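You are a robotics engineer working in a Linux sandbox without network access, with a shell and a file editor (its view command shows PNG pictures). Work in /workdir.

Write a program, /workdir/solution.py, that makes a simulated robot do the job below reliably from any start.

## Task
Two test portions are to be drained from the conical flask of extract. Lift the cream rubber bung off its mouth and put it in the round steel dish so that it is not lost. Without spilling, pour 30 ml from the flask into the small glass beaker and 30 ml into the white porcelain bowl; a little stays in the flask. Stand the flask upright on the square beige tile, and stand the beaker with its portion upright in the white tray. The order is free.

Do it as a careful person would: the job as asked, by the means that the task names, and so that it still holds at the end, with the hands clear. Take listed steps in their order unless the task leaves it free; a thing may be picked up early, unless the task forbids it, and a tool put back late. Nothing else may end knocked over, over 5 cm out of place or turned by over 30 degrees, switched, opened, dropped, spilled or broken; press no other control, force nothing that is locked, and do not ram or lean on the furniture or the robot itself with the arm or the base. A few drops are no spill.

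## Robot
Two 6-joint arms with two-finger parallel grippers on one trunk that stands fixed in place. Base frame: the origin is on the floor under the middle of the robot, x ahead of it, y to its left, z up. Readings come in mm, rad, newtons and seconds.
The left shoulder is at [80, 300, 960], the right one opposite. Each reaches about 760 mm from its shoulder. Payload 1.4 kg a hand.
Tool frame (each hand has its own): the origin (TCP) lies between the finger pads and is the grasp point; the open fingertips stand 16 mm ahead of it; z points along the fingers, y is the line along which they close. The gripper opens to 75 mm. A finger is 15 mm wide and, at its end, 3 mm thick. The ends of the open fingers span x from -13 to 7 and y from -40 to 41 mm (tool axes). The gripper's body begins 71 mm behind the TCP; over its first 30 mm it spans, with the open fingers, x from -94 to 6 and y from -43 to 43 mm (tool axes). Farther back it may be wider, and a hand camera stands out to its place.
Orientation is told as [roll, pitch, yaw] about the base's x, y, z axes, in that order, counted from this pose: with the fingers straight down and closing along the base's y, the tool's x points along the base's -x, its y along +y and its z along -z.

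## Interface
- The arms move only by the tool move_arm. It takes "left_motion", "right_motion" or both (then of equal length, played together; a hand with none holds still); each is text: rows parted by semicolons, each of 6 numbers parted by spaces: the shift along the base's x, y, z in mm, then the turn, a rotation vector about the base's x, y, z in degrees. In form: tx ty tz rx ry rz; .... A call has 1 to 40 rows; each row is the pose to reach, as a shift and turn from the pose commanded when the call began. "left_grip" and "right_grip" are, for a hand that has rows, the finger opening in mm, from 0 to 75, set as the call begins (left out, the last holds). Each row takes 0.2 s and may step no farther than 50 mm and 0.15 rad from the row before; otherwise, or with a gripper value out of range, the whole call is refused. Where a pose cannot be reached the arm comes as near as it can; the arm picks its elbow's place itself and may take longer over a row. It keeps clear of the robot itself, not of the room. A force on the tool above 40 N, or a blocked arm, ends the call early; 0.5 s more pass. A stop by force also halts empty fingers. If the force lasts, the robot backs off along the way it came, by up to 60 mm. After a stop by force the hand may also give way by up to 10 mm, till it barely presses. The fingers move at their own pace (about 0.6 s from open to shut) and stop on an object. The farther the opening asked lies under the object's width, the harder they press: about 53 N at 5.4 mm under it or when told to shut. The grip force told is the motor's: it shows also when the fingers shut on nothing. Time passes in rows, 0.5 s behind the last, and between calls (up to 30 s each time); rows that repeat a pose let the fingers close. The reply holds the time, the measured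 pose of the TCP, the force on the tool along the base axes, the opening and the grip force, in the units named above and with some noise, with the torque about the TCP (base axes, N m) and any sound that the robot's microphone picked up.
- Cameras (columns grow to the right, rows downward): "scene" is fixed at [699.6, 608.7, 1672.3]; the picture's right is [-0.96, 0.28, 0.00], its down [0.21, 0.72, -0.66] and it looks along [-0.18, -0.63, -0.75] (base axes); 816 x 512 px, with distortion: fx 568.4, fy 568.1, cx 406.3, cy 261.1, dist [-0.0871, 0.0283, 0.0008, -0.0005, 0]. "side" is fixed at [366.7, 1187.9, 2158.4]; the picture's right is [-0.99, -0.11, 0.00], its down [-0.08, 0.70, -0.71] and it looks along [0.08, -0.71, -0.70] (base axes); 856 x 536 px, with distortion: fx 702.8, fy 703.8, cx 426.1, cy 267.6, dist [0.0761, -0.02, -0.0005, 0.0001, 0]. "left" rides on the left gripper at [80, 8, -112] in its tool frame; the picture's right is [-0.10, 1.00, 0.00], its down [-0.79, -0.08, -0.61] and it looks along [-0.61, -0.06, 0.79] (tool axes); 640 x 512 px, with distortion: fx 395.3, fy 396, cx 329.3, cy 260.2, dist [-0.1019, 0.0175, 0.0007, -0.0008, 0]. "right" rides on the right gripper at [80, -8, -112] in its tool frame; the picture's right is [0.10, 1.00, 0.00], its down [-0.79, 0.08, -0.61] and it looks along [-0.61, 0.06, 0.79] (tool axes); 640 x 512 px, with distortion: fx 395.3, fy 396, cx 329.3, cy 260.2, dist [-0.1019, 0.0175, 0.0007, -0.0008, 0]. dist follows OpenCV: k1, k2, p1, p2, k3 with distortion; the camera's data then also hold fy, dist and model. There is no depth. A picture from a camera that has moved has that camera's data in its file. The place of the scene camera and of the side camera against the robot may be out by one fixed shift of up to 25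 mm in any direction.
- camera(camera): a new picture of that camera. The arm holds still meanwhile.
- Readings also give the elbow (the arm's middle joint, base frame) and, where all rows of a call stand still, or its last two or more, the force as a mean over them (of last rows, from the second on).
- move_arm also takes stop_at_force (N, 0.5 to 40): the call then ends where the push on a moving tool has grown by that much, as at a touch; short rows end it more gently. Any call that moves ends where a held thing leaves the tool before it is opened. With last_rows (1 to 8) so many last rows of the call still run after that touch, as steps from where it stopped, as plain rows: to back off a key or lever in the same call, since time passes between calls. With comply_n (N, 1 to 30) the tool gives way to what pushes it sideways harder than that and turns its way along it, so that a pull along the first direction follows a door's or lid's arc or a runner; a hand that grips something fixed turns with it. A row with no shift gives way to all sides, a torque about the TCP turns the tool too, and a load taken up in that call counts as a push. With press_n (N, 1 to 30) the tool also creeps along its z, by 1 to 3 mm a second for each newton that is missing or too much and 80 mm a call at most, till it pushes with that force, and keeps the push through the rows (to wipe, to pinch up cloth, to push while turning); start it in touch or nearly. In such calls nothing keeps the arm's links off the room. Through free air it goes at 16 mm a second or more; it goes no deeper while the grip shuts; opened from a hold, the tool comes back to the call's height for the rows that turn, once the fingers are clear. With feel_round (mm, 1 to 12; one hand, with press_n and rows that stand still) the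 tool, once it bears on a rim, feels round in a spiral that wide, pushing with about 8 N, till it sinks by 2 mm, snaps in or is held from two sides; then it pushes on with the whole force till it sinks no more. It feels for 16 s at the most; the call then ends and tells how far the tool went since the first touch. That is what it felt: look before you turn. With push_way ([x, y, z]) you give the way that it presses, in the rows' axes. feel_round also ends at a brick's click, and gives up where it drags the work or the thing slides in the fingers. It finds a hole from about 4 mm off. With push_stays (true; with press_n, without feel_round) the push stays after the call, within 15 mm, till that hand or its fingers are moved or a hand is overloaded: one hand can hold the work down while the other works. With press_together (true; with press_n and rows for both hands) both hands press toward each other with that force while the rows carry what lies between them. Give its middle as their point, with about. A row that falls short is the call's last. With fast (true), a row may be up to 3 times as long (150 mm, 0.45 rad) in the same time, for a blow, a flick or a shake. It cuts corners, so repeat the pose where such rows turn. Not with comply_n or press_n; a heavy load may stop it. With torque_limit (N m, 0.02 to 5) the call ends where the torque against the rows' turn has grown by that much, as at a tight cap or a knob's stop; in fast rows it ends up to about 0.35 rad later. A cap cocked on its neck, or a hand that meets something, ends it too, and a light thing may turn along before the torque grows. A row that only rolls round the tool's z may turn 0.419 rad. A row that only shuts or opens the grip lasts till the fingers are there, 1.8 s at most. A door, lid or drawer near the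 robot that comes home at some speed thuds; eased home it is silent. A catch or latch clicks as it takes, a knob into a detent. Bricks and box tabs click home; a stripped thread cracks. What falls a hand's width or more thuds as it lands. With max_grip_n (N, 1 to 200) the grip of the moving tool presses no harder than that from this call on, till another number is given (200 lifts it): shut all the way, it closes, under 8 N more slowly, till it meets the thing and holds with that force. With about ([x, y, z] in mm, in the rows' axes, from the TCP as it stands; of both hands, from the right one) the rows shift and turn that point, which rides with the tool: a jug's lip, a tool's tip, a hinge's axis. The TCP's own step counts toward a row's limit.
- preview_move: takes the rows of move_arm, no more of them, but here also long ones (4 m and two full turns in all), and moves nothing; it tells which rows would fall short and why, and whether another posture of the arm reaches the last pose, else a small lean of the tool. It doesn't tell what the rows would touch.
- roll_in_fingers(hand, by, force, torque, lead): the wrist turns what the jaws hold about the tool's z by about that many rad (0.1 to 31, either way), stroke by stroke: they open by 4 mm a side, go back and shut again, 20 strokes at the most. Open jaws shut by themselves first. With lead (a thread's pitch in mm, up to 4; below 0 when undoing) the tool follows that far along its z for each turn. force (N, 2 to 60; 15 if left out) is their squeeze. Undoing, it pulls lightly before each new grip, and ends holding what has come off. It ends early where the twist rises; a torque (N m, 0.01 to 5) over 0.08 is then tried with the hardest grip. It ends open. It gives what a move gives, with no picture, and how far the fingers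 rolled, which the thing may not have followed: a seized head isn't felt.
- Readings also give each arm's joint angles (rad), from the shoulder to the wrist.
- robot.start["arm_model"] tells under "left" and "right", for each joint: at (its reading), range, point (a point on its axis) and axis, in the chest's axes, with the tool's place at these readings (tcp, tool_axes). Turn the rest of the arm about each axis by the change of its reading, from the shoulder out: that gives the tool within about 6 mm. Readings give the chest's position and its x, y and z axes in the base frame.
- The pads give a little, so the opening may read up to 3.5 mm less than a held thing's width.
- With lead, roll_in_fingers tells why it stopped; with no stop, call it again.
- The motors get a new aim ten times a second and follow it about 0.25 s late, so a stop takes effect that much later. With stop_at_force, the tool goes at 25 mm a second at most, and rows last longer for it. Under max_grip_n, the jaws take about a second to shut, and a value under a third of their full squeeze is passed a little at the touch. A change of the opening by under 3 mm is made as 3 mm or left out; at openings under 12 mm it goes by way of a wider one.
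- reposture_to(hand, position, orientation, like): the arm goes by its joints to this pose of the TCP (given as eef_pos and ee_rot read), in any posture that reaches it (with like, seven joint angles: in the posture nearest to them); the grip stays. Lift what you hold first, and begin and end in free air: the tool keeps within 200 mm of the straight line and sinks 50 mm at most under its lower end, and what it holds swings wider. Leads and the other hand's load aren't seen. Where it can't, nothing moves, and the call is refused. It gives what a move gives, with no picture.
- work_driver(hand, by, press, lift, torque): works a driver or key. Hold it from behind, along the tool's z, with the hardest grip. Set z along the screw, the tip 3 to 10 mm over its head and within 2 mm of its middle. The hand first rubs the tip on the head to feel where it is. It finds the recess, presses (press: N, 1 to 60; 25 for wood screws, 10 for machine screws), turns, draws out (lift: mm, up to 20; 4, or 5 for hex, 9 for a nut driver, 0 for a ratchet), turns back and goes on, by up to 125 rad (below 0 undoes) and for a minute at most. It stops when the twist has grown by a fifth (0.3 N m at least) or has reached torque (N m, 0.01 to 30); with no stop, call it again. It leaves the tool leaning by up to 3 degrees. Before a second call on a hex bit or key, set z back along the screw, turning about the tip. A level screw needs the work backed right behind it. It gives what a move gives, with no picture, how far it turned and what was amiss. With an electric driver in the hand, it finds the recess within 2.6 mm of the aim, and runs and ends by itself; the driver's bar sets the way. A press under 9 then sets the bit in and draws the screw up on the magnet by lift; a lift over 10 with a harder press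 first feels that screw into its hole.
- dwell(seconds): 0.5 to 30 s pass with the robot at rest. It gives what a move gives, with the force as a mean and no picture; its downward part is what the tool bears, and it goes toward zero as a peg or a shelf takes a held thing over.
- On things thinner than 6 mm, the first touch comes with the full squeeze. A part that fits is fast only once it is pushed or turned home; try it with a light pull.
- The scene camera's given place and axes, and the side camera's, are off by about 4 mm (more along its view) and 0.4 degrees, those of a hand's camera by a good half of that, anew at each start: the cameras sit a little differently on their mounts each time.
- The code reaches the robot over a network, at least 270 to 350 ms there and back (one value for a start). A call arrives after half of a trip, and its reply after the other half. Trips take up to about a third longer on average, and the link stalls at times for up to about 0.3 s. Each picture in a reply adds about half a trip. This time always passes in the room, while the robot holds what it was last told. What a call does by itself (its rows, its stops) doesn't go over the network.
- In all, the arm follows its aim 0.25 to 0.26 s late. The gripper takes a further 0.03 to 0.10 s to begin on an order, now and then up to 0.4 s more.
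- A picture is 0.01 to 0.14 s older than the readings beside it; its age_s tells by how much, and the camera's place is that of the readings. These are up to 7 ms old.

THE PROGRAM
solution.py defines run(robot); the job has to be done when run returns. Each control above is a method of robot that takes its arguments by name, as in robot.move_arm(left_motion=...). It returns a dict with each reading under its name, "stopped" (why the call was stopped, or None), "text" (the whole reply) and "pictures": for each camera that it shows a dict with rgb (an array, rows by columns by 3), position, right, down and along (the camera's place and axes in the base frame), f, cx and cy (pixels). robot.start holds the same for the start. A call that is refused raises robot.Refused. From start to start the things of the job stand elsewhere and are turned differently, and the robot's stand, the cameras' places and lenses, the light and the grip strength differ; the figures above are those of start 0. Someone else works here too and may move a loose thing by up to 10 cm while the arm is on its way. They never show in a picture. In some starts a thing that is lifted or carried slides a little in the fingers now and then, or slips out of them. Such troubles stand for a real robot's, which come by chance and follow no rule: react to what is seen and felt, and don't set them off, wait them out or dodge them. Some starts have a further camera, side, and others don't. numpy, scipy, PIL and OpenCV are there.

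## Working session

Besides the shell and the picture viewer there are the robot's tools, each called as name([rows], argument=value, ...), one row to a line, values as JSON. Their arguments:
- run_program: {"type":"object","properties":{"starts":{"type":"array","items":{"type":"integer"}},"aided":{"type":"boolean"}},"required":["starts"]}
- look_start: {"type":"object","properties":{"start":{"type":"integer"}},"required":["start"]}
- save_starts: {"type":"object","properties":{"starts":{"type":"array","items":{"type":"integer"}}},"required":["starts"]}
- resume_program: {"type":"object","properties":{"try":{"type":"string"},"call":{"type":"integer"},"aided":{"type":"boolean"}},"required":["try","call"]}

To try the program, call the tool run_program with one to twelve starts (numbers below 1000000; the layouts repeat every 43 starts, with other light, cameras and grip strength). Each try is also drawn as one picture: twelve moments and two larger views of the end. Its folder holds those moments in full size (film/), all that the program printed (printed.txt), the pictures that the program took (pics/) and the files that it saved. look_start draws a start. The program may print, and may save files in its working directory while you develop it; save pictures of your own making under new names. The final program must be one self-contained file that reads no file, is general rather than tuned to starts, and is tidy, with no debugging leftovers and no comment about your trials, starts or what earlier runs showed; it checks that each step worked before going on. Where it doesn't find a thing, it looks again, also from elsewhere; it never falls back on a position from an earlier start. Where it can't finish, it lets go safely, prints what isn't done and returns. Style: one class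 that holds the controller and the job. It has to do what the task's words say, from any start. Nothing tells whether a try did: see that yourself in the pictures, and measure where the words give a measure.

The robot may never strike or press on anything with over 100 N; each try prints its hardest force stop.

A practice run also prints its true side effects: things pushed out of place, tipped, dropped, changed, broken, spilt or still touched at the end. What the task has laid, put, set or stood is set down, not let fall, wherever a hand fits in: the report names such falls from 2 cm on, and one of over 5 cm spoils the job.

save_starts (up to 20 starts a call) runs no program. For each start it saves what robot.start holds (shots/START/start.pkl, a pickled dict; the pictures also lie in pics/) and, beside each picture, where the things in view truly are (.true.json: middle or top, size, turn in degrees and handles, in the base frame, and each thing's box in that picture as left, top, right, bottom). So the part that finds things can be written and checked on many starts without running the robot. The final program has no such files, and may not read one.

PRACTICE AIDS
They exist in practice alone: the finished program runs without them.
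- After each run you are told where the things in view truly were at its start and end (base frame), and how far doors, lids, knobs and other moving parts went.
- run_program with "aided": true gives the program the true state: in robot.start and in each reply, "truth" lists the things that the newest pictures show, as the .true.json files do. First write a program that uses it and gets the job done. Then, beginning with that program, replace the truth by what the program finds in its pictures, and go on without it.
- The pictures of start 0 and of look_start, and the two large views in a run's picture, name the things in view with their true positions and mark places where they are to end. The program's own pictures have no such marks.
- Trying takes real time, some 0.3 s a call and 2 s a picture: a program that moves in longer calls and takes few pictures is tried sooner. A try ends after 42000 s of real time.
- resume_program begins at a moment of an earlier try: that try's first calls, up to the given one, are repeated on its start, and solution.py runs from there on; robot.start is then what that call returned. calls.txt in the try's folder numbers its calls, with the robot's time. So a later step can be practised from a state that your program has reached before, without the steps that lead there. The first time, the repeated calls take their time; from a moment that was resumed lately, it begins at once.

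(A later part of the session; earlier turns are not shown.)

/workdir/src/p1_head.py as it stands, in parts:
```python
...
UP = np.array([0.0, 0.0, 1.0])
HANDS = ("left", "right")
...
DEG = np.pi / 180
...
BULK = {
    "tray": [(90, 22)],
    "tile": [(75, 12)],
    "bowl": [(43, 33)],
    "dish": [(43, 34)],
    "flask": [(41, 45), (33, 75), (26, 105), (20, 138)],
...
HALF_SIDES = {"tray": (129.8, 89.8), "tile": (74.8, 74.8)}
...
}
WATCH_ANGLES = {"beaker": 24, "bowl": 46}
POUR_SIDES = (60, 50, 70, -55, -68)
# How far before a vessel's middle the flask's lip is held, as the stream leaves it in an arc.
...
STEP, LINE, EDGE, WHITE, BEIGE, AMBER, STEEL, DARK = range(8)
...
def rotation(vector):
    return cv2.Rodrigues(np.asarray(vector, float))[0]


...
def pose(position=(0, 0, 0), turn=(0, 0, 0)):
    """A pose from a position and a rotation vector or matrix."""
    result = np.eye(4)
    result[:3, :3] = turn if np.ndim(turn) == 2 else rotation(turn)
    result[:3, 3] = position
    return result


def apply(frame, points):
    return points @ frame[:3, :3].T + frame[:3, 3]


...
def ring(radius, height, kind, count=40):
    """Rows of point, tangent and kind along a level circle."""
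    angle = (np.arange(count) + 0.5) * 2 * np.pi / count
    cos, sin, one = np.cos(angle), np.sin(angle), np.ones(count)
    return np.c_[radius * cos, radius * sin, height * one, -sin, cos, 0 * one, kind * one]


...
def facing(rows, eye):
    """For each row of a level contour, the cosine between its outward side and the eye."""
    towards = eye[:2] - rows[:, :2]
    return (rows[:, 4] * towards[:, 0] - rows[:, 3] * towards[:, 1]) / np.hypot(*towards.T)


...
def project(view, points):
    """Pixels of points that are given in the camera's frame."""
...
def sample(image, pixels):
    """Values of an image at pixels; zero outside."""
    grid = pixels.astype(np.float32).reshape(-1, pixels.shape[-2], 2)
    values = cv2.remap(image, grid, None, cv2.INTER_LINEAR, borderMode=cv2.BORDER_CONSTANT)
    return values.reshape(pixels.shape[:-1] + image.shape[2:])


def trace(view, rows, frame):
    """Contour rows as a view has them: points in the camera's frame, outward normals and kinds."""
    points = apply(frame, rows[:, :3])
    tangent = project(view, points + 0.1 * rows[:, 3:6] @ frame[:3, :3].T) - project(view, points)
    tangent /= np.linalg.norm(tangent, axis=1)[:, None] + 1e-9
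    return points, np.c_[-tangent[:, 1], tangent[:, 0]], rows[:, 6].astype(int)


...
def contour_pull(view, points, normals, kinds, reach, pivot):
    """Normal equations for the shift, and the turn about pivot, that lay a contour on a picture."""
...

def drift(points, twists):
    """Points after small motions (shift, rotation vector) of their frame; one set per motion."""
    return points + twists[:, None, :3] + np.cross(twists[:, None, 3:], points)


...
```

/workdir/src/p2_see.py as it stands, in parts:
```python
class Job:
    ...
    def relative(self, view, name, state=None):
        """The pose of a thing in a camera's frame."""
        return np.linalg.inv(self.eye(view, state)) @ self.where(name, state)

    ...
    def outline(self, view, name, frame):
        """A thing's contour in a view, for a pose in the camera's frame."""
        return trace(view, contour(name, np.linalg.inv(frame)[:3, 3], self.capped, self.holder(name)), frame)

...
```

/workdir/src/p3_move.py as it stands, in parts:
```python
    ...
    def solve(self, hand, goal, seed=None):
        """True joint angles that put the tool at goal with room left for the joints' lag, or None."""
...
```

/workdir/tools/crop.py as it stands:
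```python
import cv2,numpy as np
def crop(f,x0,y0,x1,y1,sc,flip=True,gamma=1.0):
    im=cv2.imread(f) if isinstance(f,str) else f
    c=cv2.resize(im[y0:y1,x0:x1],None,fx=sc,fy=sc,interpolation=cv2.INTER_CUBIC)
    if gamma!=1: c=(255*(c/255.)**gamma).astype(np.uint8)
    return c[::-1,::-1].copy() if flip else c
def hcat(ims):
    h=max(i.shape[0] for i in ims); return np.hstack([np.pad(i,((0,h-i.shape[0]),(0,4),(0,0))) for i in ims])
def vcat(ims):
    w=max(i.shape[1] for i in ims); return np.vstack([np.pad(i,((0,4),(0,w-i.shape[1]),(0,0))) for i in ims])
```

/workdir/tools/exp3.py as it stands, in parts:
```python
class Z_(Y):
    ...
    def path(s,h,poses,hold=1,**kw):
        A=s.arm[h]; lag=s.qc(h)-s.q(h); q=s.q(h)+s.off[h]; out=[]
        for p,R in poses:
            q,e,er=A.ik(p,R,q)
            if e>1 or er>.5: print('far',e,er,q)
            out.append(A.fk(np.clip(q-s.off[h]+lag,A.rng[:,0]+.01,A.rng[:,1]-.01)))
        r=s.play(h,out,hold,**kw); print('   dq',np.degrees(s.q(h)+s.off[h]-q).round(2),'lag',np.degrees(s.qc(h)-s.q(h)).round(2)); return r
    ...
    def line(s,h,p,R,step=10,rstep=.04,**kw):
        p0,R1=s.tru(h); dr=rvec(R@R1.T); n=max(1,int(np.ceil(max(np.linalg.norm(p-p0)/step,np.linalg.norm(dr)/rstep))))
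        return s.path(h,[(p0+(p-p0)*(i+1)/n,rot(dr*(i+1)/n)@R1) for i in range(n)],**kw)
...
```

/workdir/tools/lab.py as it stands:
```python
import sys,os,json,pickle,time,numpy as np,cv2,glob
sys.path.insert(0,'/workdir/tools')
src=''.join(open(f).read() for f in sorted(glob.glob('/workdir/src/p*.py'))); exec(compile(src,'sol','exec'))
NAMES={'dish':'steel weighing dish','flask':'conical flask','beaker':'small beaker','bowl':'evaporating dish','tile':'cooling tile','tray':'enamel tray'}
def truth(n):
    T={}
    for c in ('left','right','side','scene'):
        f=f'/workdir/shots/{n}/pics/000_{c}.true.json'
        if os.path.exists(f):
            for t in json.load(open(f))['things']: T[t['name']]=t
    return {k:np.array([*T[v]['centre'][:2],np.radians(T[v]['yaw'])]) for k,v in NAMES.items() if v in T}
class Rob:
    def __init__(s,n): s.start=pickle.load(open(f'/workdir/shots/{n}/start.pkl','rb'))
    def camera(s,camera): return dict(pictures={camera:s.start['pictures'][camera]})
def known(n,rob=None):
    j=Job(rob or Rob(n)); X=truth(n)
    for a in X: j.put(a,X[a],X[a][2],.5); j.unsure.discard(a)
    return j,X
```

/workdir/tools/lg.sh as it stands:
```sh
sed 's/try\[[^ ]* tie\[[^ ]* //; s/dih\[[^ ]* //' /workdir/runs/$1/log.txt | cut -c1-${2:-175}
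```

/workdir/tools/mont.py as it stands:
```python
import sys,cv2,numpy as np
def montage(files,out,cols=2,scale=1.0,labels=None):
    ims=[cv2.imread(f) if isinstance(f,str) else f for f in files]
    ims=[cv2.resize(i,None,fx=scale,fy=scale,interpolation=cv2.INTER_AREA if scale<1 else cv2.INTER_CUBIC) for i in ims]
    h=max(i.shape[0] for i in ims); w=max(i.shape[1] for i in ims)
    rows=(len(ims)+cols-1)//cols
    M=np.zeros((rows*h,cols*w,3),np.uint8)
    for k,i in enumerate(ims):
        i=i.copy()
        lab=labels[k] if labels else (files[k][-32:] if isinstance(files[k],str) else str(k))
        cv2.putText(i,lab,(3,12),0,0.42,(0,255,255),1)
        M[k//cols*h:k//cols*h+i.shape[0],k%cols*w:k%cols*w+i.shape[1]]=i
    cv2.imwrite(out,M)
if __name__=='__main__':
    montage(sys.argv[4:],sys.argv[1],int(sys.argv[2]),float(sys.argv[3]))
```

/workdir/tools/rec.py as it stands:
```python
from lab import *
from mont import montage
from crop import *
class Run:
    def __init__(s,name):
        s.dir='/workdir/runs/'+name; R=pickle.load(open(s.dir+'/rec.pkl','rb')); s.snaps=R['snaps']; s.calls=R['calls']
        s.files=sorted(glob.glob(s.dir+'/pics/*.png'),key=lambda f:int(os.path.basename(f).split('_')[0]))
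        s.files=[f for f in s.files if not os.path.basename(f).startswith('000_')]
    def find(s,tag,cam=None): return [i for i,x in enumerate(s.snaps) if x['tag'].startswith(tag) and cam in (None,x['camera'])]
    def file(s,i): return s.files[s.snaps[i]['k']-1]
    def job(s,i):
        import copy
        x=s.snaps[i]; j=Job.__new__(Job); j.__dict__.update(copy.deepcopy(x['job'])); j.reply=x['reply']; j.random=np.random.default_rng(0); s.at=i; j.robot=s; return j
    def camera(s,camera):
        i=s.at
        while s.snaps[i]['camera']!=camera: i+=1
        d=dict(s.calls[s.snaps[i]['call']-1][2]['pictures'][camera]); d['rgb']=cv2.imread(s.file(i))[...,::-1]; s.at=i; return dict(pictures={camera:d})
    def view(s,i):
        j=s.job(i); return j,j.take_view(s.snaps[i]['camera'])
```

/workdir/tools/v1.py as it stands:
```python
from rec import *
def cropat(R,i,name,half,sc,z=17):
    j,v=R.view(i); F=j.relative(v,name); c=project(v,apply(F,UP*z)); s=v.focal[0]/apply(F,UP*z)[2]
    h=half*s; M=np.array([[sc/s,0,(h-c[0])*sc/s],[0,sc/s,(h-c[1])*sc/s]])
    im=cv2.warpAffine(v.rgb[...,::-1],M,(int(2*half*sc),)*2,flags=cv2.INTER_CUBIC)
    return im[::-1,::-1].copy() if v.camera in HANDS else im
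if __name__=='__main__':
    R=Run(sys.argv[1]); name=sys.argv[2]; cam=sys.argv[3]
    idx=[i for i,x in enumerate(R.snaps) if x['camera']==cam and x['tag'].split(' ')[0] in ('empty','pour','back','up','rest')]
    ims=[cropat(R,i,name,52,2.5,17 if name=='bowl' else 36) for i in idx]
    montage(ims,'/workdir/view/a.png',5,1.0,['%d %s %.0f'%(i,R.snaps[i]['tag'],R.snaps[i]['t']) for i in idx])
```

View /workdir/view/a.png

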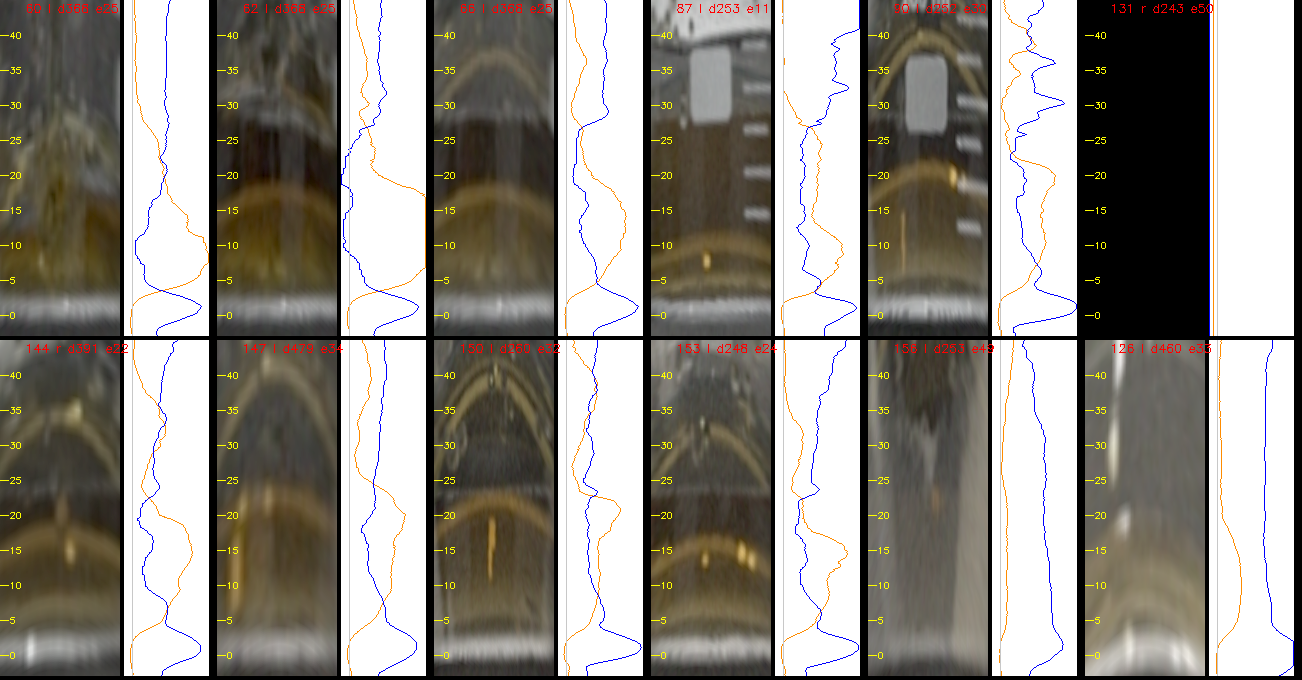

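```bash
cd /workdir; export OMP_NUM_THREADS=1 OPENBLAS_NUM_THREADS=1; bash tools/lg.sh 011_start27 150 | tail -22; bash tools/lg.sh 011_start18 200| grep -A40 "pick right flask" | grep look | cut -c1-220 | sed 's/bol\[[^ ]* //; s/ber\[[^ ]* //; s/| \(fl[a-z]* [-0-9.]*\).*/| \1/' | head -8; grep -n "left the tool" -B3 -A1 runs/011_start27/calls.txt | cut -c1-200; python - <<'E'
import sys; sys.path.insert(0,'/workdir/tools')
from rec import *
R=Run('011_start27')
for k,c in enumerate(R.calls):
    if c[0]=='move_arm' and k>len(R.calls)-16: r=c[2]; print(k,r['t'],r['right_eef_pos'],r['right_grip_width'],r['right_finger_force'],r['right_contact_force'],r['stopped'],[x for x in r if 'sound' in x or 'heard' in x], len(c[1]['right_motion'].split(';')) if 'right_motion' in c[1] else 0)
print(R.calls[-1][2]['text'][:900]); print(len(R.snaps),[(i,x['camera']) for i,x in enumerate(R.snaps)][-7:])
E
```

```text
 210  107.3 #68 p42    look ('right',)  tie[-1,1,1] flk[-2,0,1] try[-3,0,1] bol[-1,0,0] ber[-1,1,1] | tie 0.69 flk 0.66 try 0.68 bol 0.40 dih 0.70 ber
 213  112.0 #69 p42    straight right -> True [638, -75, 896] dip 26 w 74.4 err [0.9, -1.4, 0.4] 0.4
 217  112.0 #72 p45    look ('right',)  tie[-1,1,1] flk[-2,-1,1] try[-3,0,1] bol[-1,0,0] ber[-1,1,1] | tie 0.74 flk 0.66 try 0.66 bol 0.41 dih 0.70 be
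 217  112.0 #72 p45    settle right -> 1.4 [638, -75, 895] dip 26 w 74.4 err [0.7, -1.1, 0.4] 0.3
 217  112.0 #72 p45   reach_for right flask -> True [638, -75, 895] dip 26 w 74.4
 222  116.6 #73 p45   grip right -> 37.0 [638, -75, 896] dip 26 w 37.0
 233  121.7 #75 p45   straight right -> True [633, -78, 936] dip 26 w 37.6 err [-1.2, 0.4, 3.0] 0.3
 239  121.7 #78 p48   look ('right',)  tie[-1,2,0] flk[5,3,29] tilt 0.4/2 try[-3,0,1] bol[-2,0,0] ber[-1,1,1] | flk 0.08 tie 0.70 try 0.66 bol 0.77 di
 239  121.7 #78 p48  pick right flask -> True [633, -79, 934] dip 26 w 37.6
 239  121.7 #78 p48  plan bowl namespace(heading=np.float64(1.772768246252809), side=0.6108652381980153, height=22)
 248  126.5 #79 p48   SHORT stopped in row 7 (right hand): the held thing left the tool; the commanded pose is now the measured one []
 248  126.5 #79 p48  travel right -> False [603, -86, 964] dip 23 w 0.0 err [-107.6, -35.6, 17.9] 34.0
 248  126.5 #79 p48  Traceback (most recent call last):
  File "solution.py", line 1325, in main
    try: script(job)
         ~~~~~~^^^^^
  File "solution.py", line 1337, in script
    assert j.travel('right',j.pour_pose(v,p,0)); j.watch(v,p)
           ~~~~~~~~^^^^^^^^^^^^^^^^^^^^^^^^^^^^
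AssertionError

 248  126.5 #79 p48  end
 254  127.0 #84 p52  look ('left', 'right')  flk[-8,-3,2] tilt 0.6/0 | flk 0.64
 279  135.7 #89 p56  look ('left', 'right')  flk[-10,-1,2] tilt 68.2/68 | flk 0.68
 320  141.7 #94 p60  look ('left', 'right')  flk[-10,0,2] tilt 79.7/79 | flk 0.63
 664  173.1 #126 p82  look ('left', 'right')  flk[-4,-13,-2] tilt 1.9/3 | flk 0.59
 688  185.7 #132 p86   look ('left', 'right')  flk[-11,-11,-6] tilt 1.6/2 | flk 0.35
 699  191.4 #136 p89   look ('right',)  flk[-11,-11,-7] tilt 0.5/2 | flk 0.41
 722  207.2 #144 p92  look ('right',)  flk[-11,-5,3] | try 0.87 tie 0.72 bol 0.57 flk 0.44 ber 0.63 dih 0.71
 731  212.7 #148 p95  look ('right',)  flk[-12,-5,3] | try 0.81 tie 0.86 bol 0.61 flk 0.44 ber 0.78 dih 0.70
64 107.3 [626.0, -82.4, 913.3] 74.4 0.1 [-4.5, -0.7, 0.5] None [] 11
68 112.0 [640.0, -74.4, 902.9] 74.4 0.1 [-3.7, -2.2, 0.9] None [] 8
72 116.6 [640.3, -74.3, 903.4] 37.0 56.6 [-2.9, -1.3, 0.7] None [] 6
73 118.2 [640.7, -74.3, 904.3] 37.0 56.8 [-6.0, -2.2, -0.8] None [] 4
74 121.7 [634.2, -77.7, 943.7] 37.6 56.7 [-0.7, -0.7, -4.4] None [] 13
78 126.5 [604.7, -85.0, 973.3] 0.0 42.9 [-0.7, 1.0, 0.5] stopped in row 7 (right hand): the held thing left the tool; the commanded pose is now the measured one [] 23
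t: 126.5
left_eef_pos: [331.2, 285.5, 1024.3]
left_ee_rot: [0.007, -0.67, -0.347]
left_contact_force: [-0.1, -0.3, 0.1]
left_moment: [-0.03, -0.03, -0.03]
left_grip_width: 75.0
left_finger_force: 0.0
left_joint angles: [-0.038, -0.417, 0.0, 2.068, 0.855, 1.34, -0.307]
left_elbow: [-27.2, 297.0, 1200.9]
right_eef_pos: [604.7, -85.0, 973.3]
right_ee_rot: [-0.131, -1.194, 0.707]
right_contact_force: [-0.7, 1.0, 0.5]
right_moment: [-0.02, 0.01, -0.01]
right_grip_width: 0.0
right_finger_force: 42.9
right_joint angles: [0.323, 0.494, 0.0, 1.681, -0.22, 1.344, -0.141]
right_elbow: [197.9, -254.1, 1192.0]
right joints allow a turn about the tool's z of: [2.094, -1.92]
chest position: [0.1, 0.0, 960.1]
chest axes: [[1.0, 0.0, 0.0], [0.0, 1.0, 0.0], [0.0, 0.0, 1.0]]
stopped in row 7 (right hand): the held thing left the tool; the commanded pose is now the measured one
48 [(41, 'right'), (42, 'scene'), (43, 'side'), (44, 'right'), (45, 'scene'), (46, 'side'), (47, 'right')]
```

```bash
cd /workdir; export OMP_NUM_THREADS=1 OPENBLAS_NUM_THREADS=1; cat > tools/v7.py <<'E'
from v2 import *
def over(j,v,names,F=None):
    im=crop(v.rgb[...,::-1].copy(),0,0,999,999,1,False,.7)
    for n in names:
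        P,N,K=j.outline(v,n,j.relative(v,n) if F is None else F); p=project(v,P)
        for q,k,P1 in zip(p,K,P):
            if P1[2]>40: cv2.circle(im,(int(q[0]),int(q[1])),2,(0,0,255) if k<3 else (0,255,0),-1)
    return im[::-1,::-1].copy() if v.camera in HANDS else im
if __name__=='__main__':
    out=[]
    for n,i,nm in (('011_start27',23,[]),('011_start27',44,['flask']),('011_start27',47,['flask']),('011_start18',47,['flask']),('011_start18',55,['flask']),('011_start18',59,['flask'])):
        R=Run(n)
        if not nm: i=[k for k,x in enumerate(R.snaps) if x['camera']=='right' and x['job']['arms']['right'].held=='bung'][0]
        j,v=R.view(i); out.append(over(j,v,nm))
    montage(out,'/workdir/view/a.png',3,.66)
E
cd tools; python v7.py
```

```text
(no output)
```

View /workdir/view/a.png

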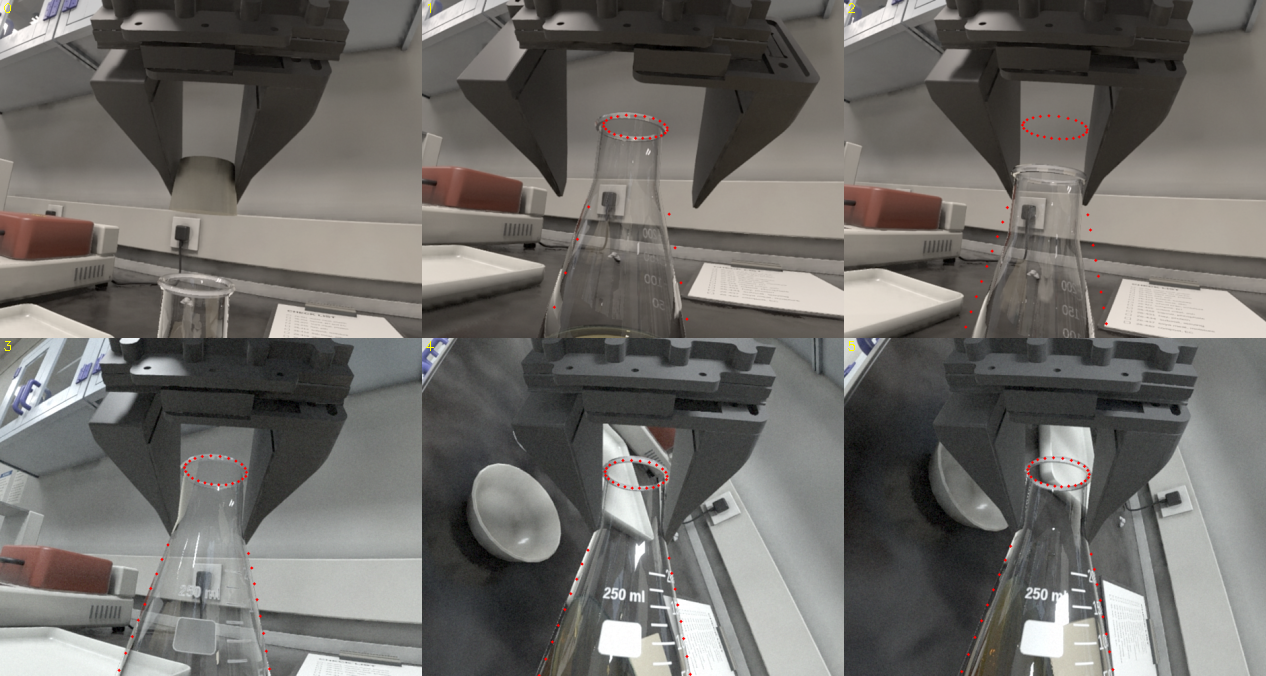

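```bash
cd /workdir; for r in 008_start27 009_start27 008_start15 009_start15 009_start3 009_start25 009_start31 009_start35; do echo "== $r"; grep -n "grip right\|grip left\|pick \|SHORT\|stand \|stow" runs/$r/log.txt | cut -c1-110 | sed 's/^[0-9]*: *[0-9]* *//' | grep -v "grip.*-> 7[45]\|-> 4[78]" | tr -s ' ' | cut -d' ' -f4- | tr '\n' ';' | cut -c1-560; echo; done; grep -h "GRASPS = " -A8 runs/009_start27/solution.py | head -9
```

```text
== 008_start27

== 009_start27

== 008_start15

== 009_start15

== 009_start3

== 009_start25

== 009_start31

== 009_start35
grep: runs/008_start27/log.txt: No such file or directory
grep: runs/009_start27/log.txt: No such file or directory
grep: runs/008_start15/log.txt: No such file or directory
grep: runs/009_start15/log.txt: No such file or directory
grep: runs/009_start3/log.txt: No such file or directory
grep: runs/009_start25/log.txt: No such file or directory
grep: runs/009_start31/log.txt: No such file or directory
grep: runs/009_start35/log.txt: No such file or directory
```

```bash
cd /workdir; ls runs/009_start27 runs/008_start27; tail -5 runs/009_start27/printed.txt | cut -c1-200; for r in runs/010_* runs/011_*; do echo "$r: $(grep -A3 'reach_for right flask' $r/log.txt | grep -v reach_for | sed 's/^ *[0-9]* *[0-9.]* #[0-9]* p[0-9]* *//; s/.*flk\(\[[^|]*tilt [^ ]*\).*| flk \([-0-9.]*\).*/flk\1 \2/; s/ err.*//' | tr '\n' ';' | cut -c1-200)"; done
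```

```text
runs/008_start27:
pics
printed.txt
solution.py

runs/009_start27:
calls.txt
film
film.png
log.pkl
pics
printed.txt
solution.py
go right t 194.6 cmd [ 460. -300. 1020.] err [ 0.2 -0.4  3.2] [ 0.02 -0.31 -0.23] q [0.0, -0.283, 0.0, 2.621, -0.684, 1.574, 0.0] F [-0.6, -0.6, 2.0] w 74.4 0.1 None []
go right t 196.5 cmd [ 460. -300. 1020.] err [ 0.1 -0.4  3.2] [ 0.02 -0.31 -0.23] q [0.0, -0.283, 0.0, 2.621, -0.684, 1.574, 0.0] F [0.2, -0.7, 1.4] w 74.4 0.0 None []
go right t 199.2 cmd [ 460. -300. 1020.] err [-0.2 -0.4  3. ] [ 0.02 -0.37 -0.17] q [0.0, -0.283, 0.0, 2.623, -0.689, 1.574, 0.0] F [0.4, -0.4, 2.0] w 51.6 0.1 None []
go right t 201.8 cmd [ 460. -300. 1020.] err [-0.5 -0.4  2.6] [ 0.02 -0.37 -0.17] q [0.0, -0.283, 0.0, 2.627, -0.693, 1.574, 0.0] F [0.6, -0.2, 2.3] w 32.4 0.1 None []
go right t 204.5 cmd [ 460. -300. 1020.] err [-0.5 -0.8  1.5] [ 0.07 -0.2  -0.17] q [-0.002, -0.283, 0.0, 2.627, -0.689, 1.573, 0.002] F [-0.4, 0.3, 0.5] w 0.0 44.0 None []
runs/010_start0: grip right -> 38.9 [707, -67, 897] dip 18 w 38.9;straight right -> True [699, -69, 928] dip 19 w 38.9;flk[-10,-2,2] tilt 1.4/1 0.59;
runs/010_start15: grip right -> 37.0 [684, 68, 894] dip 18 w 37.0;straight right -> True [677, 64, 927] dip 19 w 37.0;flk[-3,1,2] tilt 1.0/1 0.64;
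runs/010_start18: grip right -> 37.1 [663, 27, 899] dip 18 w 37.1;straight right -> True [655, 23, 931] dip 19 w 37.1;flk[-11,-1,4] tilt 2.4/1 0.66;
runs/010_start20: grip right -> 37.5 [709, -12, 898] dip 18 w 37.5;straight right -> True [702, -15, 930] dip 18 w 37.5;flk[-1,0,3] tilt 0.6/1 0.62;
runs/010_start24: grip right -> 42.9 [701, 59, 890] dip 18 w 42.9;straight right -> True [692, 57, 924] dip 19 w 42.9;flk[-3,2,3] tilt 0.6/1 0.63;
runs/010_start34: grip right -> 37.1 [702, 53, 897] dip 18 w 37.1;straight right -> True [694, 47, 931] dip 19 w 37.1;flk[0,0,3] tilt 1.6/1 0.66;
runs/011_start0: grip right -> 38.9 [709, -70, 898] dip 18 w 38.9;straight right -> True [700, -73, 930] dip 19 w 38.9;flk[-9,-4,2] tilt 1.3/1 0.60;
runs/011_start1: grip right -> 48.7 [699, -14, 868] dip 34 w 48.7;straight right -> True [695, -16, 918] dip 33 w 48.4;flk[4,-4,0] tilt 0.4/0 0.65;
runs/011_start15: grip right -> 44.8 [685, 66, 882] dip 18 w 44.8;straight right -> True [679, 60, 913] dip 19 w 44.8;flk[-4,-1,1] tilt 0.5/1 0.72;
runs/011_start18: grip right -> 37.8 [664, 26, 896] dip 18 w 37.8;straight right -> True [657, 21, 933] dip 18 w 37.8;flk[-11,-1,2] tilt 1.5/1 0.64;
runs/011_start20: pick right flask -> False [577, -61, 956] dip 49 w 74.9;Traceback (most recent call last):;  File "solution.py", line 1325, in main;
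runs/011_start27: grip right -> 37.0 [638, -75, 896] dip 26 w 37.0;straight right -> True [633, -78, 936] dip 26 w 37.6;flk[5,3,29] tilt 0.4/2 0.08;
runs/011_start29: grip right -> 38.1 [701, -87, 906] dip 18 w 38.1;straight right -> True [694, -89, 943] dip 19 w 38.1;flk[-7,-2,1] tilt 1.3/1 0.70;
runs/011_start3: grip right -> 51.2 [676, -25, 867] dip 26 w 51.2;straight right -> True [668, -26, 902] dip 27 w 51.2;flk[-6,3,0] tilt 1.1/1 0.71;
```

```bash
cd /workdir; export OMP_NUM_THREADS=1 OPENBLAS_NUM_THREADS=1; for r in 011_start18 011_start1 011_start15 011_start0; do echo $r; grep -A60 "plan b" runs/$r/log.txt | grep "look\|pour bowl 95\|97.0\|tip" | head -11 | sed 's/^ *[0-9]* *//; s/#[0-9]* //; s/try\[[^ ]* //; s/tie\[[^ ]* //; s/dih\[[^ ]* //; s/| \(fl[a-z]* [-0-9.]*\).*/| \1/' | cut -c1-140 | tail -8; done; cat > tools/v8.py <<'E'
from v7 import *
R=Run('011_start18'); out=[]
idx=R.find('up'); j=R.job(idx[-1]+1); 
for i in idx:
    j0,v=R.view(i); j0.state=R.job(idx[-1]).state; im=over(j0,v,['flask','bowl','beaker','dish'])
    if v.camera not in HANDS:
        c=project(v,apply(j0.relative(v,'flask'),UP*40)).astype(int); im=crop(im,max(c[0]-107,0),max(c[1]-85,0),c[0]+106,c[1]+85,3,False)
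    out.append(im)
montage(out,'/workdir/view/a.png',2,.8)
E
cd tools; python v8.py
```

```text
011_start18
141.7 p56  tip right bowl -> True [524, -22, 877] dip 31 w 37.4
141.7 p60  look ('left', 'right')  bol[-8,-1,2] flk[-10,0,2] tilt 79.7/79 ber[-7,-2,3] | flk 0.63
160.0 p74  pour bowl 95.0  bol[-8,-1,2] flk[-11,0,1] tilt 95.3/95 ber[-7,-2,3] [-0.2  0.4 -1.5]
162.3 p76  pour bowl 95.0  bol[-8,-1,2] flk[-11,-1,2] tilt 95.5/95 ber[-7,-2,3] [ 0.2  0.8 -1.1]
166.8 p76  tip right bowl -> True [525, -25, 900] dip 33 w 37.4
173.1 p78  tip right bowl -> True [523, -7, 989] dip 16 w 37.4
173.1 p82  look ('left', 'right')  bol[-8,-1,2] flk[-4,-13,-2] tilt 1.9/3 ber[-7,-2,3] | flk 0.59
185.7 p86   look ('left', 'right')  bol[-8,-3,2] flk[-11,-11,-6] tilt 1.6/2 ber[-7,-4,3] | flk 0.35
011_start1
148.1 p56  tip right bowl -> True [564, -93, 884] dip 31 w 48.4
148.1 p60  look ('left', 'right')  bol[3,-4,-2] flk[4,-2,-1] tilt 79.7/79 ber[3,-5,-1] | flk 0.65
167.6 p74  pour bowl 95.0  bol[3,-4,-2] flk[3,-1,-3] tilt 95.1/94 ber[3,-5,-1] [-0.4 -1.  -1. ]
170.0 p76  pour bowl 95.0  bol[3,-4,-2] flk[2,-3,-3] tilt 95.1/94 ber[3,-5,-1] [-0.2  1.2  0.9]
174.6 p76  tip right bowl -> True [564, -91, 901] dip 35 w 48.4
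180.9 p78  tip right bowl -> True [538, -58, 976] dip 33 w 48.4
180.9 p82  look ('left', 'right')  bol[3,-4,-2] flk[3,-2,-1] tilt 0.7/0 ber[3,-5,-1] | flk 0.59
194.2 p86   look ('left', 'right')  bol[3,-2,-2] flk[3,-2,-2] tilt 0.7/2 ber[3,-4,-1] | flk 0.76
011_start15
142.6 p56  tip right bowl -> True [518, -48, 871] dip 32 w 44.8
142.6 p60  look ('left', 'right')  bol[-1,1,0] ber[-1,-1,1] flk[-3,-1,0] tilt 80.3/80 | flk 0.66
160.2 p74  pour bowl 95.0  bol[-1,1,0] ber[-1,-1,1] flk[-4,0,-1] tilt 95.1/95 [-0.8 -0.9 -1.9]
162.4 p76  pour bowl 95.0  bol[-1,1,0] ber[-1,-1,1] flk[-3,-2,-2] tilt 95.3/95 [-1.2 -0.2 -1.9]
166.8 p76  tip right bowl -> True [524, -46, 897] dip 33 w 44.8
172.8 p78  tip right bowl -> True [508, -20, 972] dip 18 w 44.8
172.8 p82  look ('left', 'right')  bol[-1,1,0] ber[-1,0,1] flk[-1,1,1] tilt 1.0/2 | flk 0.49
187.7 p86   look ('left', 'right')  bol[-2,1,0] ber[-1,-1,1] flk[-1,0,0] tilt 1.7/3 | flk 0.59
011_start0
151.0 p56  tip right beaker -> True [574, 30, 915] dip 31 w 38.9
151.0 p60  look ('left', 'right')  bol[-8,-2,1] flk[-11,-4,0] tilt 80.0/81 ber[-8,-3,2] | flk 0.45
155.4 p62  pour beaker 97.0  bol[-8,-2,1] flk[-11,-3,0] tilt 96.9/98 ber[-8,-3,2] [ 0.  -1.  -1.6]
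157.8 p64  pour beaker 97.0  bol[-8,-2,1] flk[-10,-2,2] tilt 97.8/99 ber[-8,-3,2] [0.7 0.7 0.9]
160.4 p66  pour beaker 97.0  bol[-8,-2,1] flk[-10,-5,2] tilt 97.3/99 ber[-8,-3,2] [-1.1  2.1  3. ]
164.9 p66  tip right beaker -> True [574, 27, 939] dip 33 w 38.5
171.0 p68  tip right beaker -> True [573, 44, 1027] dip 19 w 38.5
171.0 p72  look ('left', 'right')  bol[-8,-2,1] flk[-9,-5,2] tilt 0.7/1 ber[-8,-2,2] | flk 0.63
```

View /workdir/view/a.png

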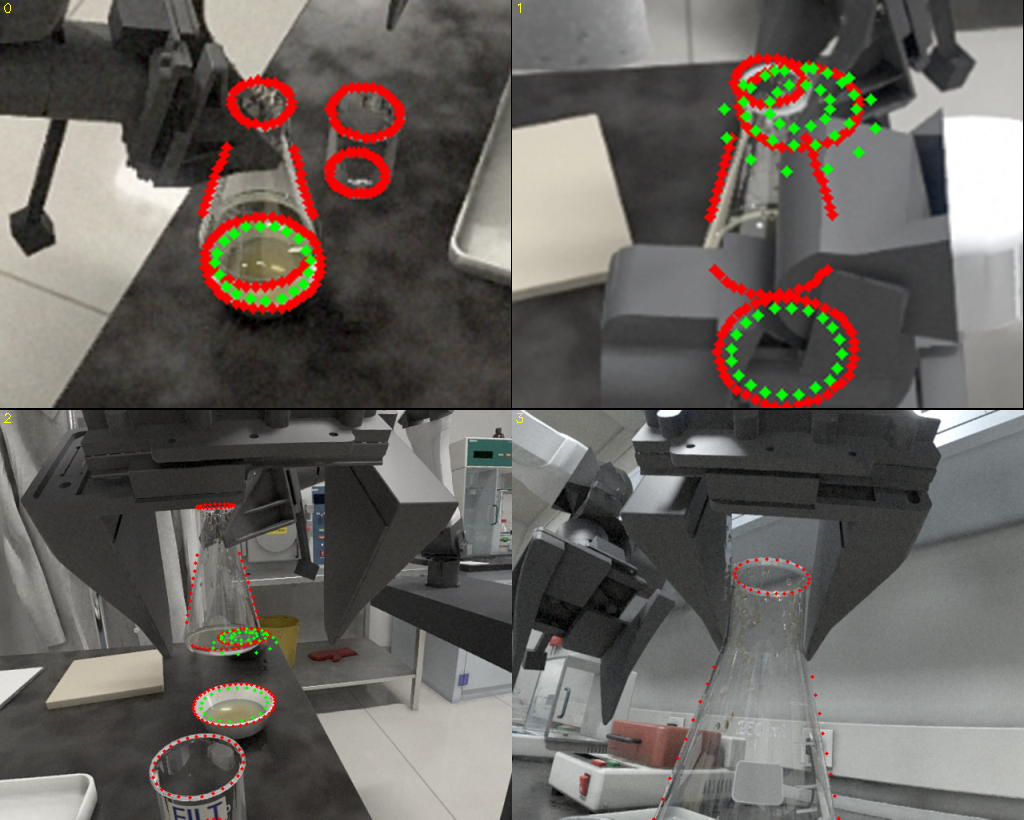

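```bash
cd /workdir; export OMP_NUM_THREADS=1 OPENBLAS_NUM_THREADS=1; python - <<'E'
import re
p='src/p1_head.py'; s=open(p).read()
s=s.replace('''WATCH_ANGLES = {"beaker": 24, "bowl": 46}
POUR_SIDES''','''
# The portion (ml), and the inside of the two vessels as (height, radius).
PORTION = 30.0
INSIDES = {
    "beaker": [(3, 24), (32, 24)],
    "bowl": [(3, 20.5), (5, 24.1), (9, 27.6), (13, 30.2), (18, 33), (25, 36.3), (32, 39.3)],
}
# How steeply a camera looks down on a vessel to read its level, and how far the flask is tipped
# to the side of the fingers, the best first (degrees).
WATCH_ANGLES = {"beaker": (38, 34, 43, 30), "bowl": (48, 54, 42, 36, 30)}
POUR_SIDES''')
s=s.replace('''def drift(points, twists):''','''def fitted(view, rows, frame):
    """The pose near frame, in the camera's frame, in which contour rows lie best on a picture."""
    prior = np.diag(np.array([4, 4, 4, 0.01, 0.01, 0.01]) ** -2.0)
    error, moved = np.zeros(6), frame
    for reach in (7, 5, 4, 3, 2.5, 2.5):
        weight, pull = contour_pull(view, *trace(view, rows, moved), reach, moved[:3, 3])
        error += np.linalg.solve(weight + prior, pull - prior @ error)
        moved = pose(frame[:3, 3] + error[:3], rotation(error[3:]) @ frame[:3, :3])
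    return moved


def liquid_level(view, vessel, frame):
    """The height at which the extract ends on a vessel's wall; zero where none shows.

    The beaker's near wall is amber up to there. The bowl's far wall is darker up to there, and a
    plane through that edge evens out the waves.
    """
    eye = np.linalg.inv(frame)[:3, 3]
    turns = np.linspace(-40, 40, 21) * DEG if vessel == "beaker" else np.linspace(75, 285, 43) * DEG
    bearings, heights = np.arctan2(eye[1], eye[0]) + turns, np.arange(2, 31, 0.25)
    radii = np.interp(heights, *np.transpose(INSIDES[vessel]))[:, None]
    wall = np.stack(np.broadcast_arrays(radii * np.cos(bearings), radii * np.sin(bearings), heights[:, None]), -1)
    pixels = project(view, apply(frame, wall))
    yellow, bright = sample(view.yellowness, pixels), sample(view.brightness, pixels)
    cue = cv2.GaussianBlur(-yellow if vessel == "beaker" else bright, (0, 0), 0.8, sigmaY=4, borderType=cv2.BORDER_REPLICATE)
    amber = np.cumsum(yellow - np.median(yellow[-16:]), 0) / np.arange(1, len(heights) + 1)[:, None]
    steps = np.gradient(cue, heights, axis=0) * np.clip(amber / 0.08 - 0.5, 0, 1)
    levels, strength = heights[steps.argmax(0)], steps.max(0)
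    good = strength > 0.02
    if good.mean() < 0.4:
        return 0.0
    levels, terms = levels[good], np.c_[np.ones(len(turns)), np.cos(turns), np.sin(turns)][good]
    plane = np.array([np.median(levels), 0, 0])
    for _ in range(5):
        weighted = terms.T / (1 + ((levels - terms @ plane) / 1.5) ** 2) ** 2
        plane = np.linalg.solve(weighted @ terms + np.diag([1e-6, 4, 1]), weighted @ levels)
    return plane[0]


def volume(vessel, level):
    """What a vessel holds (ml) up to a level."""
    heights, radii = np.transpose(INSIDES[vessel])
    depth = max(level - heights[0], 0)
    return np.pi * depth * np.mean(np.interp(heights[0] + np.linspace(0, depth, 50), heights, radii) ** 2) / 1000


def drift(points, twists):''')
open(p,'w').write(s)
E
cat > tools/v9.py <<'E'
from rec import *
for n,ves in (('011_start18','bowl'),('011_start1','bowl'),('011_start15','bowl'),('011_start0','beaker'),('010_start15','beaker'),('010_start15','bowl')):
    R=Run(n); out=[]
    for i,x in enumerate(R.snaps):
        if x['camera']=='left' and (x['tag']=='rest' or ves in x['tag']):
            j,v=R.view(i); F=j.relative(v,ves); eye=np.linalg.inv(F)[:3,3]; base=ring(24.3,1.0,LINE,60)
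            rows=ring(41.7,32.5,STEP,120) if ves=='bowl' else np.vstack([ring(26.3,70.9,LINE,80),base[facing(base,eye)>.3]])
            L=liquid_level(v,ves,fitted(v,rows,F)); out.append('%s:%.1f(%.0f)'%(x['tag'].split(' ')[-1][:4] if x['tag'][0]=='p' else x['tag'][:2],L,volume(ves,L)))
    print(n,ves,' '.join(out))
E
cd tools; python v9.py
```

```text
011_start18 bowl em:0.0(0) em:0.0(0) em:0.0(0) 87.0:0.0(0) 89.0:0.0(0) 90.5:0.0(0) 92.0:0.0(0) 93.0:8.1(10) 94.0:7.3(8) 95.0:10.8(16) 95.0:15.7(30) ba:17.5(36) up:17.6(36) re:17.9(37) re:17.7(37)
011_start1 bowl em:0.0(0) em:0.0(0) em:0.0(0) 87.0:0.0(0) 89.0:0.0(0) 90.5:0.0(0) 92.0:0.0(0) 93.0:8.1(10) 94.0:5.1(3) 95.0:13.7(24) 95.0:15.3(29) ba:15.3(29) up:16.9(34) re:16.4(32) re:23.3(57)
011_start15 bowl em:0.0(0) em:0.0(0) em:0.0(0) 87.0:0.0(0) 89.0:0.0(0) 90.5:0.0(0) 92.0:4.3(2) 93.0:6.0(5) 94.0:9.6(13) 95.0:13.9(25) 95.0:15.8(30) ba:17.7(37) up:17.8(37) re:17.8(37) re:17.7(37)
011_start0 beaker em:0.0(0) em:0.0(0) em:0.0(0) 97.0:16.3(24) 97.0:18.8(29) 97.0:18.9(29) ba:19.0(29) up:18.9(29) re:26.5(42) re:21.8(34)
010_start15 beaker em:0.0(0) em:0.0(0) 90.5:0.0(0) 91.5:0.0(0) 92.5:14.7(21) 93.5:28.6(46) 94.5:19.1(29) 95.5:23.4(37) 96.5:20.1(31) 97.5:0.0(0) 98.5:0.0(0) en:0.0(0) ba:17.2(26) up:23.9(38) re:24.1(38) re:27.4(44) re:16.8(25) re:0.0(0)
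010_start15 bowl em:0.0(0) em:0.0(0) 85.0:0.0(0) 86.0:0.0(0) 87.0:0.0(0) 88.0:0.0(0) 89.0:0.0(0) 90.0:0.0(0) 91.0:0.0(0) en:0.0(0) ba:0.0(0) up:0.0(0) re:0.0(0) re:0.0(0) re:0.0(0) re:0.0(0)
```

```bash
cd /workdir; export OMP_NUM_THREADS=1 OPENBLAS_NUM_THREADS=1; python - <<'E'
p='src/p1_head.py'; s=open(p).read()
s=s.replace('''    yellow, bright = sample(view.yellowness, pixels), sample(view.brightness, pixels)
    cue = cv2.GaussianBlur(-yellow if vessel == "beaker" else bright, (0, 0), 0.8, sigmaY=4, borderType=cv2.BORDER_REPLICATE)
''','''    yellow = sample(view.yellowness, pixels)
    blue = sample(view.brightness, pixels) - yellow
    cue = -yellow if vessel == "beaker" else np.clip(blue - np.median(blue[-32:], 0), -0.5, 0)
    cue = cv2.GaussianBlur(cue, (0, 0), 0.8, sigmaY=4, borderType=cv2.BORDER_REPLICATE)
''').replace("The bowl's far wall is darker up to there","The bowl's far wall lacks blue up to there")
open(p,'w').write(s)
E
cd tools; python v9.py | head -3
```

```text
011_start18 bowl em:0.0(0) em:0.0(0) em:0.0(0) 87.0:0.0(0) 89.0:0.0(0) 90.5:0.0(0) 92.0:0.0(0) 93.0:8.2(10) 94.0:11.7(18) 95.0:11.0(17) 95.0:15.6(30) ba:17.4(36) up:17.4(36) re:17.8(37) re:17.6(36)
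011_start1 bowl em:0.0(0) em:0.0(0) em:0.0(0) 87.0:0.0(0) 89.0:0.0(0) 90.5:0.0(0) 92.0:0.0(0) 93.0:8.0(9) 94.0:9.9(14) 95.0:13.3(23) 95.0:15.0(28) ba:15.1(28) up:16.7(33) re:16.1(31) re:23.0(56)
011_start15 bowl em:0.0(0) em:0.0(0) em:0.0(0) 87.0:0.0(0) 89.0:0.0(0) 90.5:0.0(0) 92.0:4.4(2) 93.0:7.3(8) 94.0:11.0(16) 95.0:13.9(25) 95.0:15.9(31) ba:17.5(36) up:17.6(36) re:17.7(37) re:17.6(36)
```

```bash
cd /workdir; export OMP_NUM_THREADS=1 OPENBLAS_NUM_THREADS=1; cat > tools/v10.py <<'E'
from v7 import *
from v1 import cropat
R=Run('010_start15'); out=[]; lab=[]
n=len(R.snaps); print([(i,x['camera'][0],x['job']['arms']['left'].held) for i,x in enumerate(R.snaps) if i>156 and x['camera'] in HANDS])
for i in [i for i,x in enumerate(R.snaps) if i>158 and x['camera']=='left']+[n-3,n-4,n-5]:
    out.append(cropat(R,i,'beaker',65,1.65,36)); lab.append('%d %s'%(i,R.snaps[i]['camera']))
out=out[:12]
for r in ('011_start18','011_start1','011_start0'):
    R=Run(r); i=[k for k,x in enumerate(R.snaps) if x['camera']=='right' and not x['job']['capped'] and x['job']['arms']['right'].held is None][0]
    for k in (i,i-1 if R.snaps[i-1]['camera']=='scene' else i-2): out.append(cropat(R,k,'dish',65,1.65,20)); lab.append('%d %s'%(k,R.snaps[k]['camera']))
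montage(out,'/workdir/view/a.png',6,1.0,lab)
E
cd tools; python v10.py
```

```text
[(159, 'l', None), (162, 'l', None), (165, 'l', None), (168, 'l', None), (171, 'l', 'beaker'), (174, 'l', 'beaker'), (175, 'r', 'beaker'), (178, 'l', 'beaker'), (181, 'l', None)]
```

View /workdir/view/a.png

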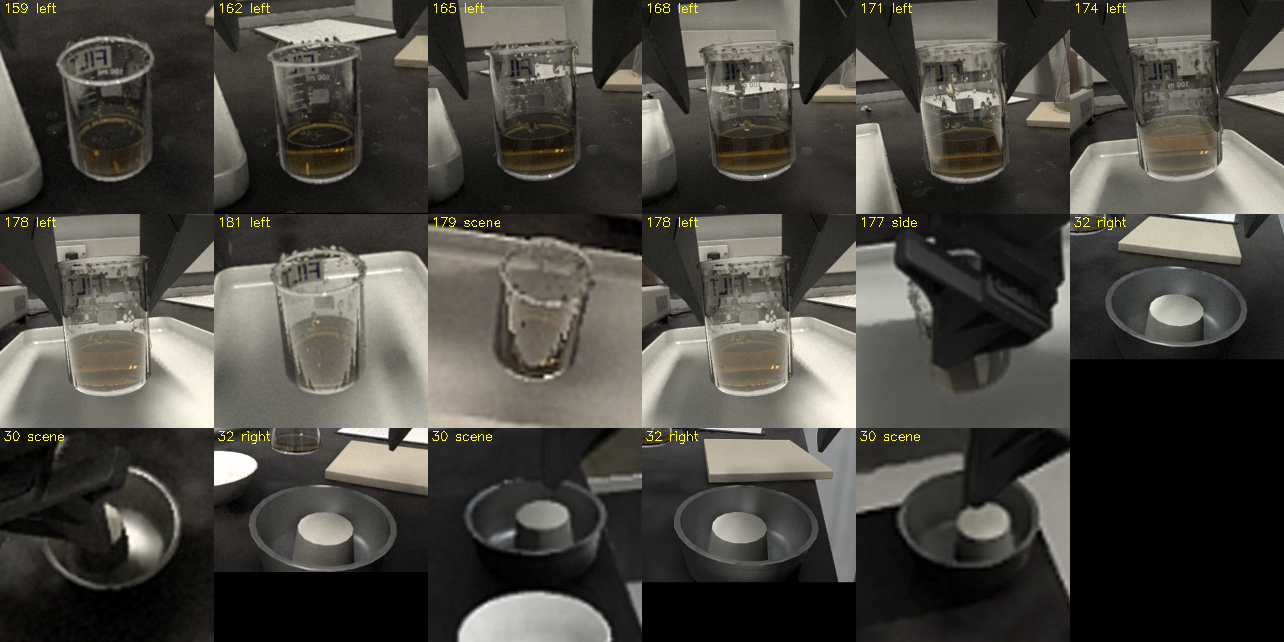

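```bash
cd /workdir; export OMP_NUM_THREADS=1 OPENBLAS_NUM_THREADS=1; cat > tools/lay.py <<'E'
from lab import *
from mont import montage
def draw(X,extra=()):
    sc=.4; im=np.full((190,330,3),255,np.uint8); P=lambda p:(int(165-p[1]*sc),int(190-(p[0]-400)*sc))
    for k,(x,y,a) in X.items():
        if k in HALF_SIDES:
            c=[np.array([x,y])+rotation(UP*a)[:2,:2]@(np.array(HALF_SIDES[k])*s) for s in ((1,1),(1,-1),(-1,-1),(-1,1))]
            cv2.polylines(im,[np.array([P(p) for p in c])],True,(120,120,120),1)
        else: cv2.circle(im,P((x,y)),int(BULK[k][0][0]*sc),dict(flask=(0,140,255),beaker=(255,0,0),bowl=(0,160,0),dish=(90,90,90))[k],2)
    for k,p in extra: cv2.circle(im,P(p),int(BULK[k][0][0]*sc),(0,0,255),1)
    for x in (500,600,700,800): cv2.putText(im,str(x),(0,P((x,0))[1]+3),0,.3,(0,0,0),1)
    cv2.line(im,P((400,0)),P((410,0)),(0,0,0),1); im[:,-1]=0; im[-1]=0
    return im
if __name__=='__main__':
    ns=list(map(int,sys.argv[1:])); ims=[draw(truth(n)) for n in ns]
    for im,n in zip(ims,ns): cv2.putText(im,str(n),(300,15),0,.5,(0,0,0),1)
    montage(ims,'/workdir/view/a.png',4,1.0,['']*len(ns))
    F=np.array([truth(n)['flask'][:2] for n in range(40)]); print([(n,*f.astype(int).tolist()) for n,f in enumerate(F) if n in ns])
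    for k in ('flask','beaker','bowl','dish','tile','tray'):
        A=np.array([truth(n)[k][:2] for n in range(40)]); print(k,A.min(0),A.max(0))
E
cd tools; python lay.py 5 8 12 13 16 23 25 28 31 35 38 0
```

```text
[(0, 720, -63), (5, 721, 32), (8, 694, -18), (12, 753, 41), (13, 773, 13), (16, 775, 0), (23, 758, 57), (25, 805, 105), (28, 736, 30), (31, 733, 136), (35, 751, 52), (38, 731, 96)]
flask [608. -82.] [805. 136.]
beaker [482. -32.] [693. 289.]
bowl [ 480. -146.] [639. 179.]
dish [ 475. -328.] [566. -14.]
tile [ 626. -309.] [792. -41.]
tray [528. 135.] [748. 390.]
```

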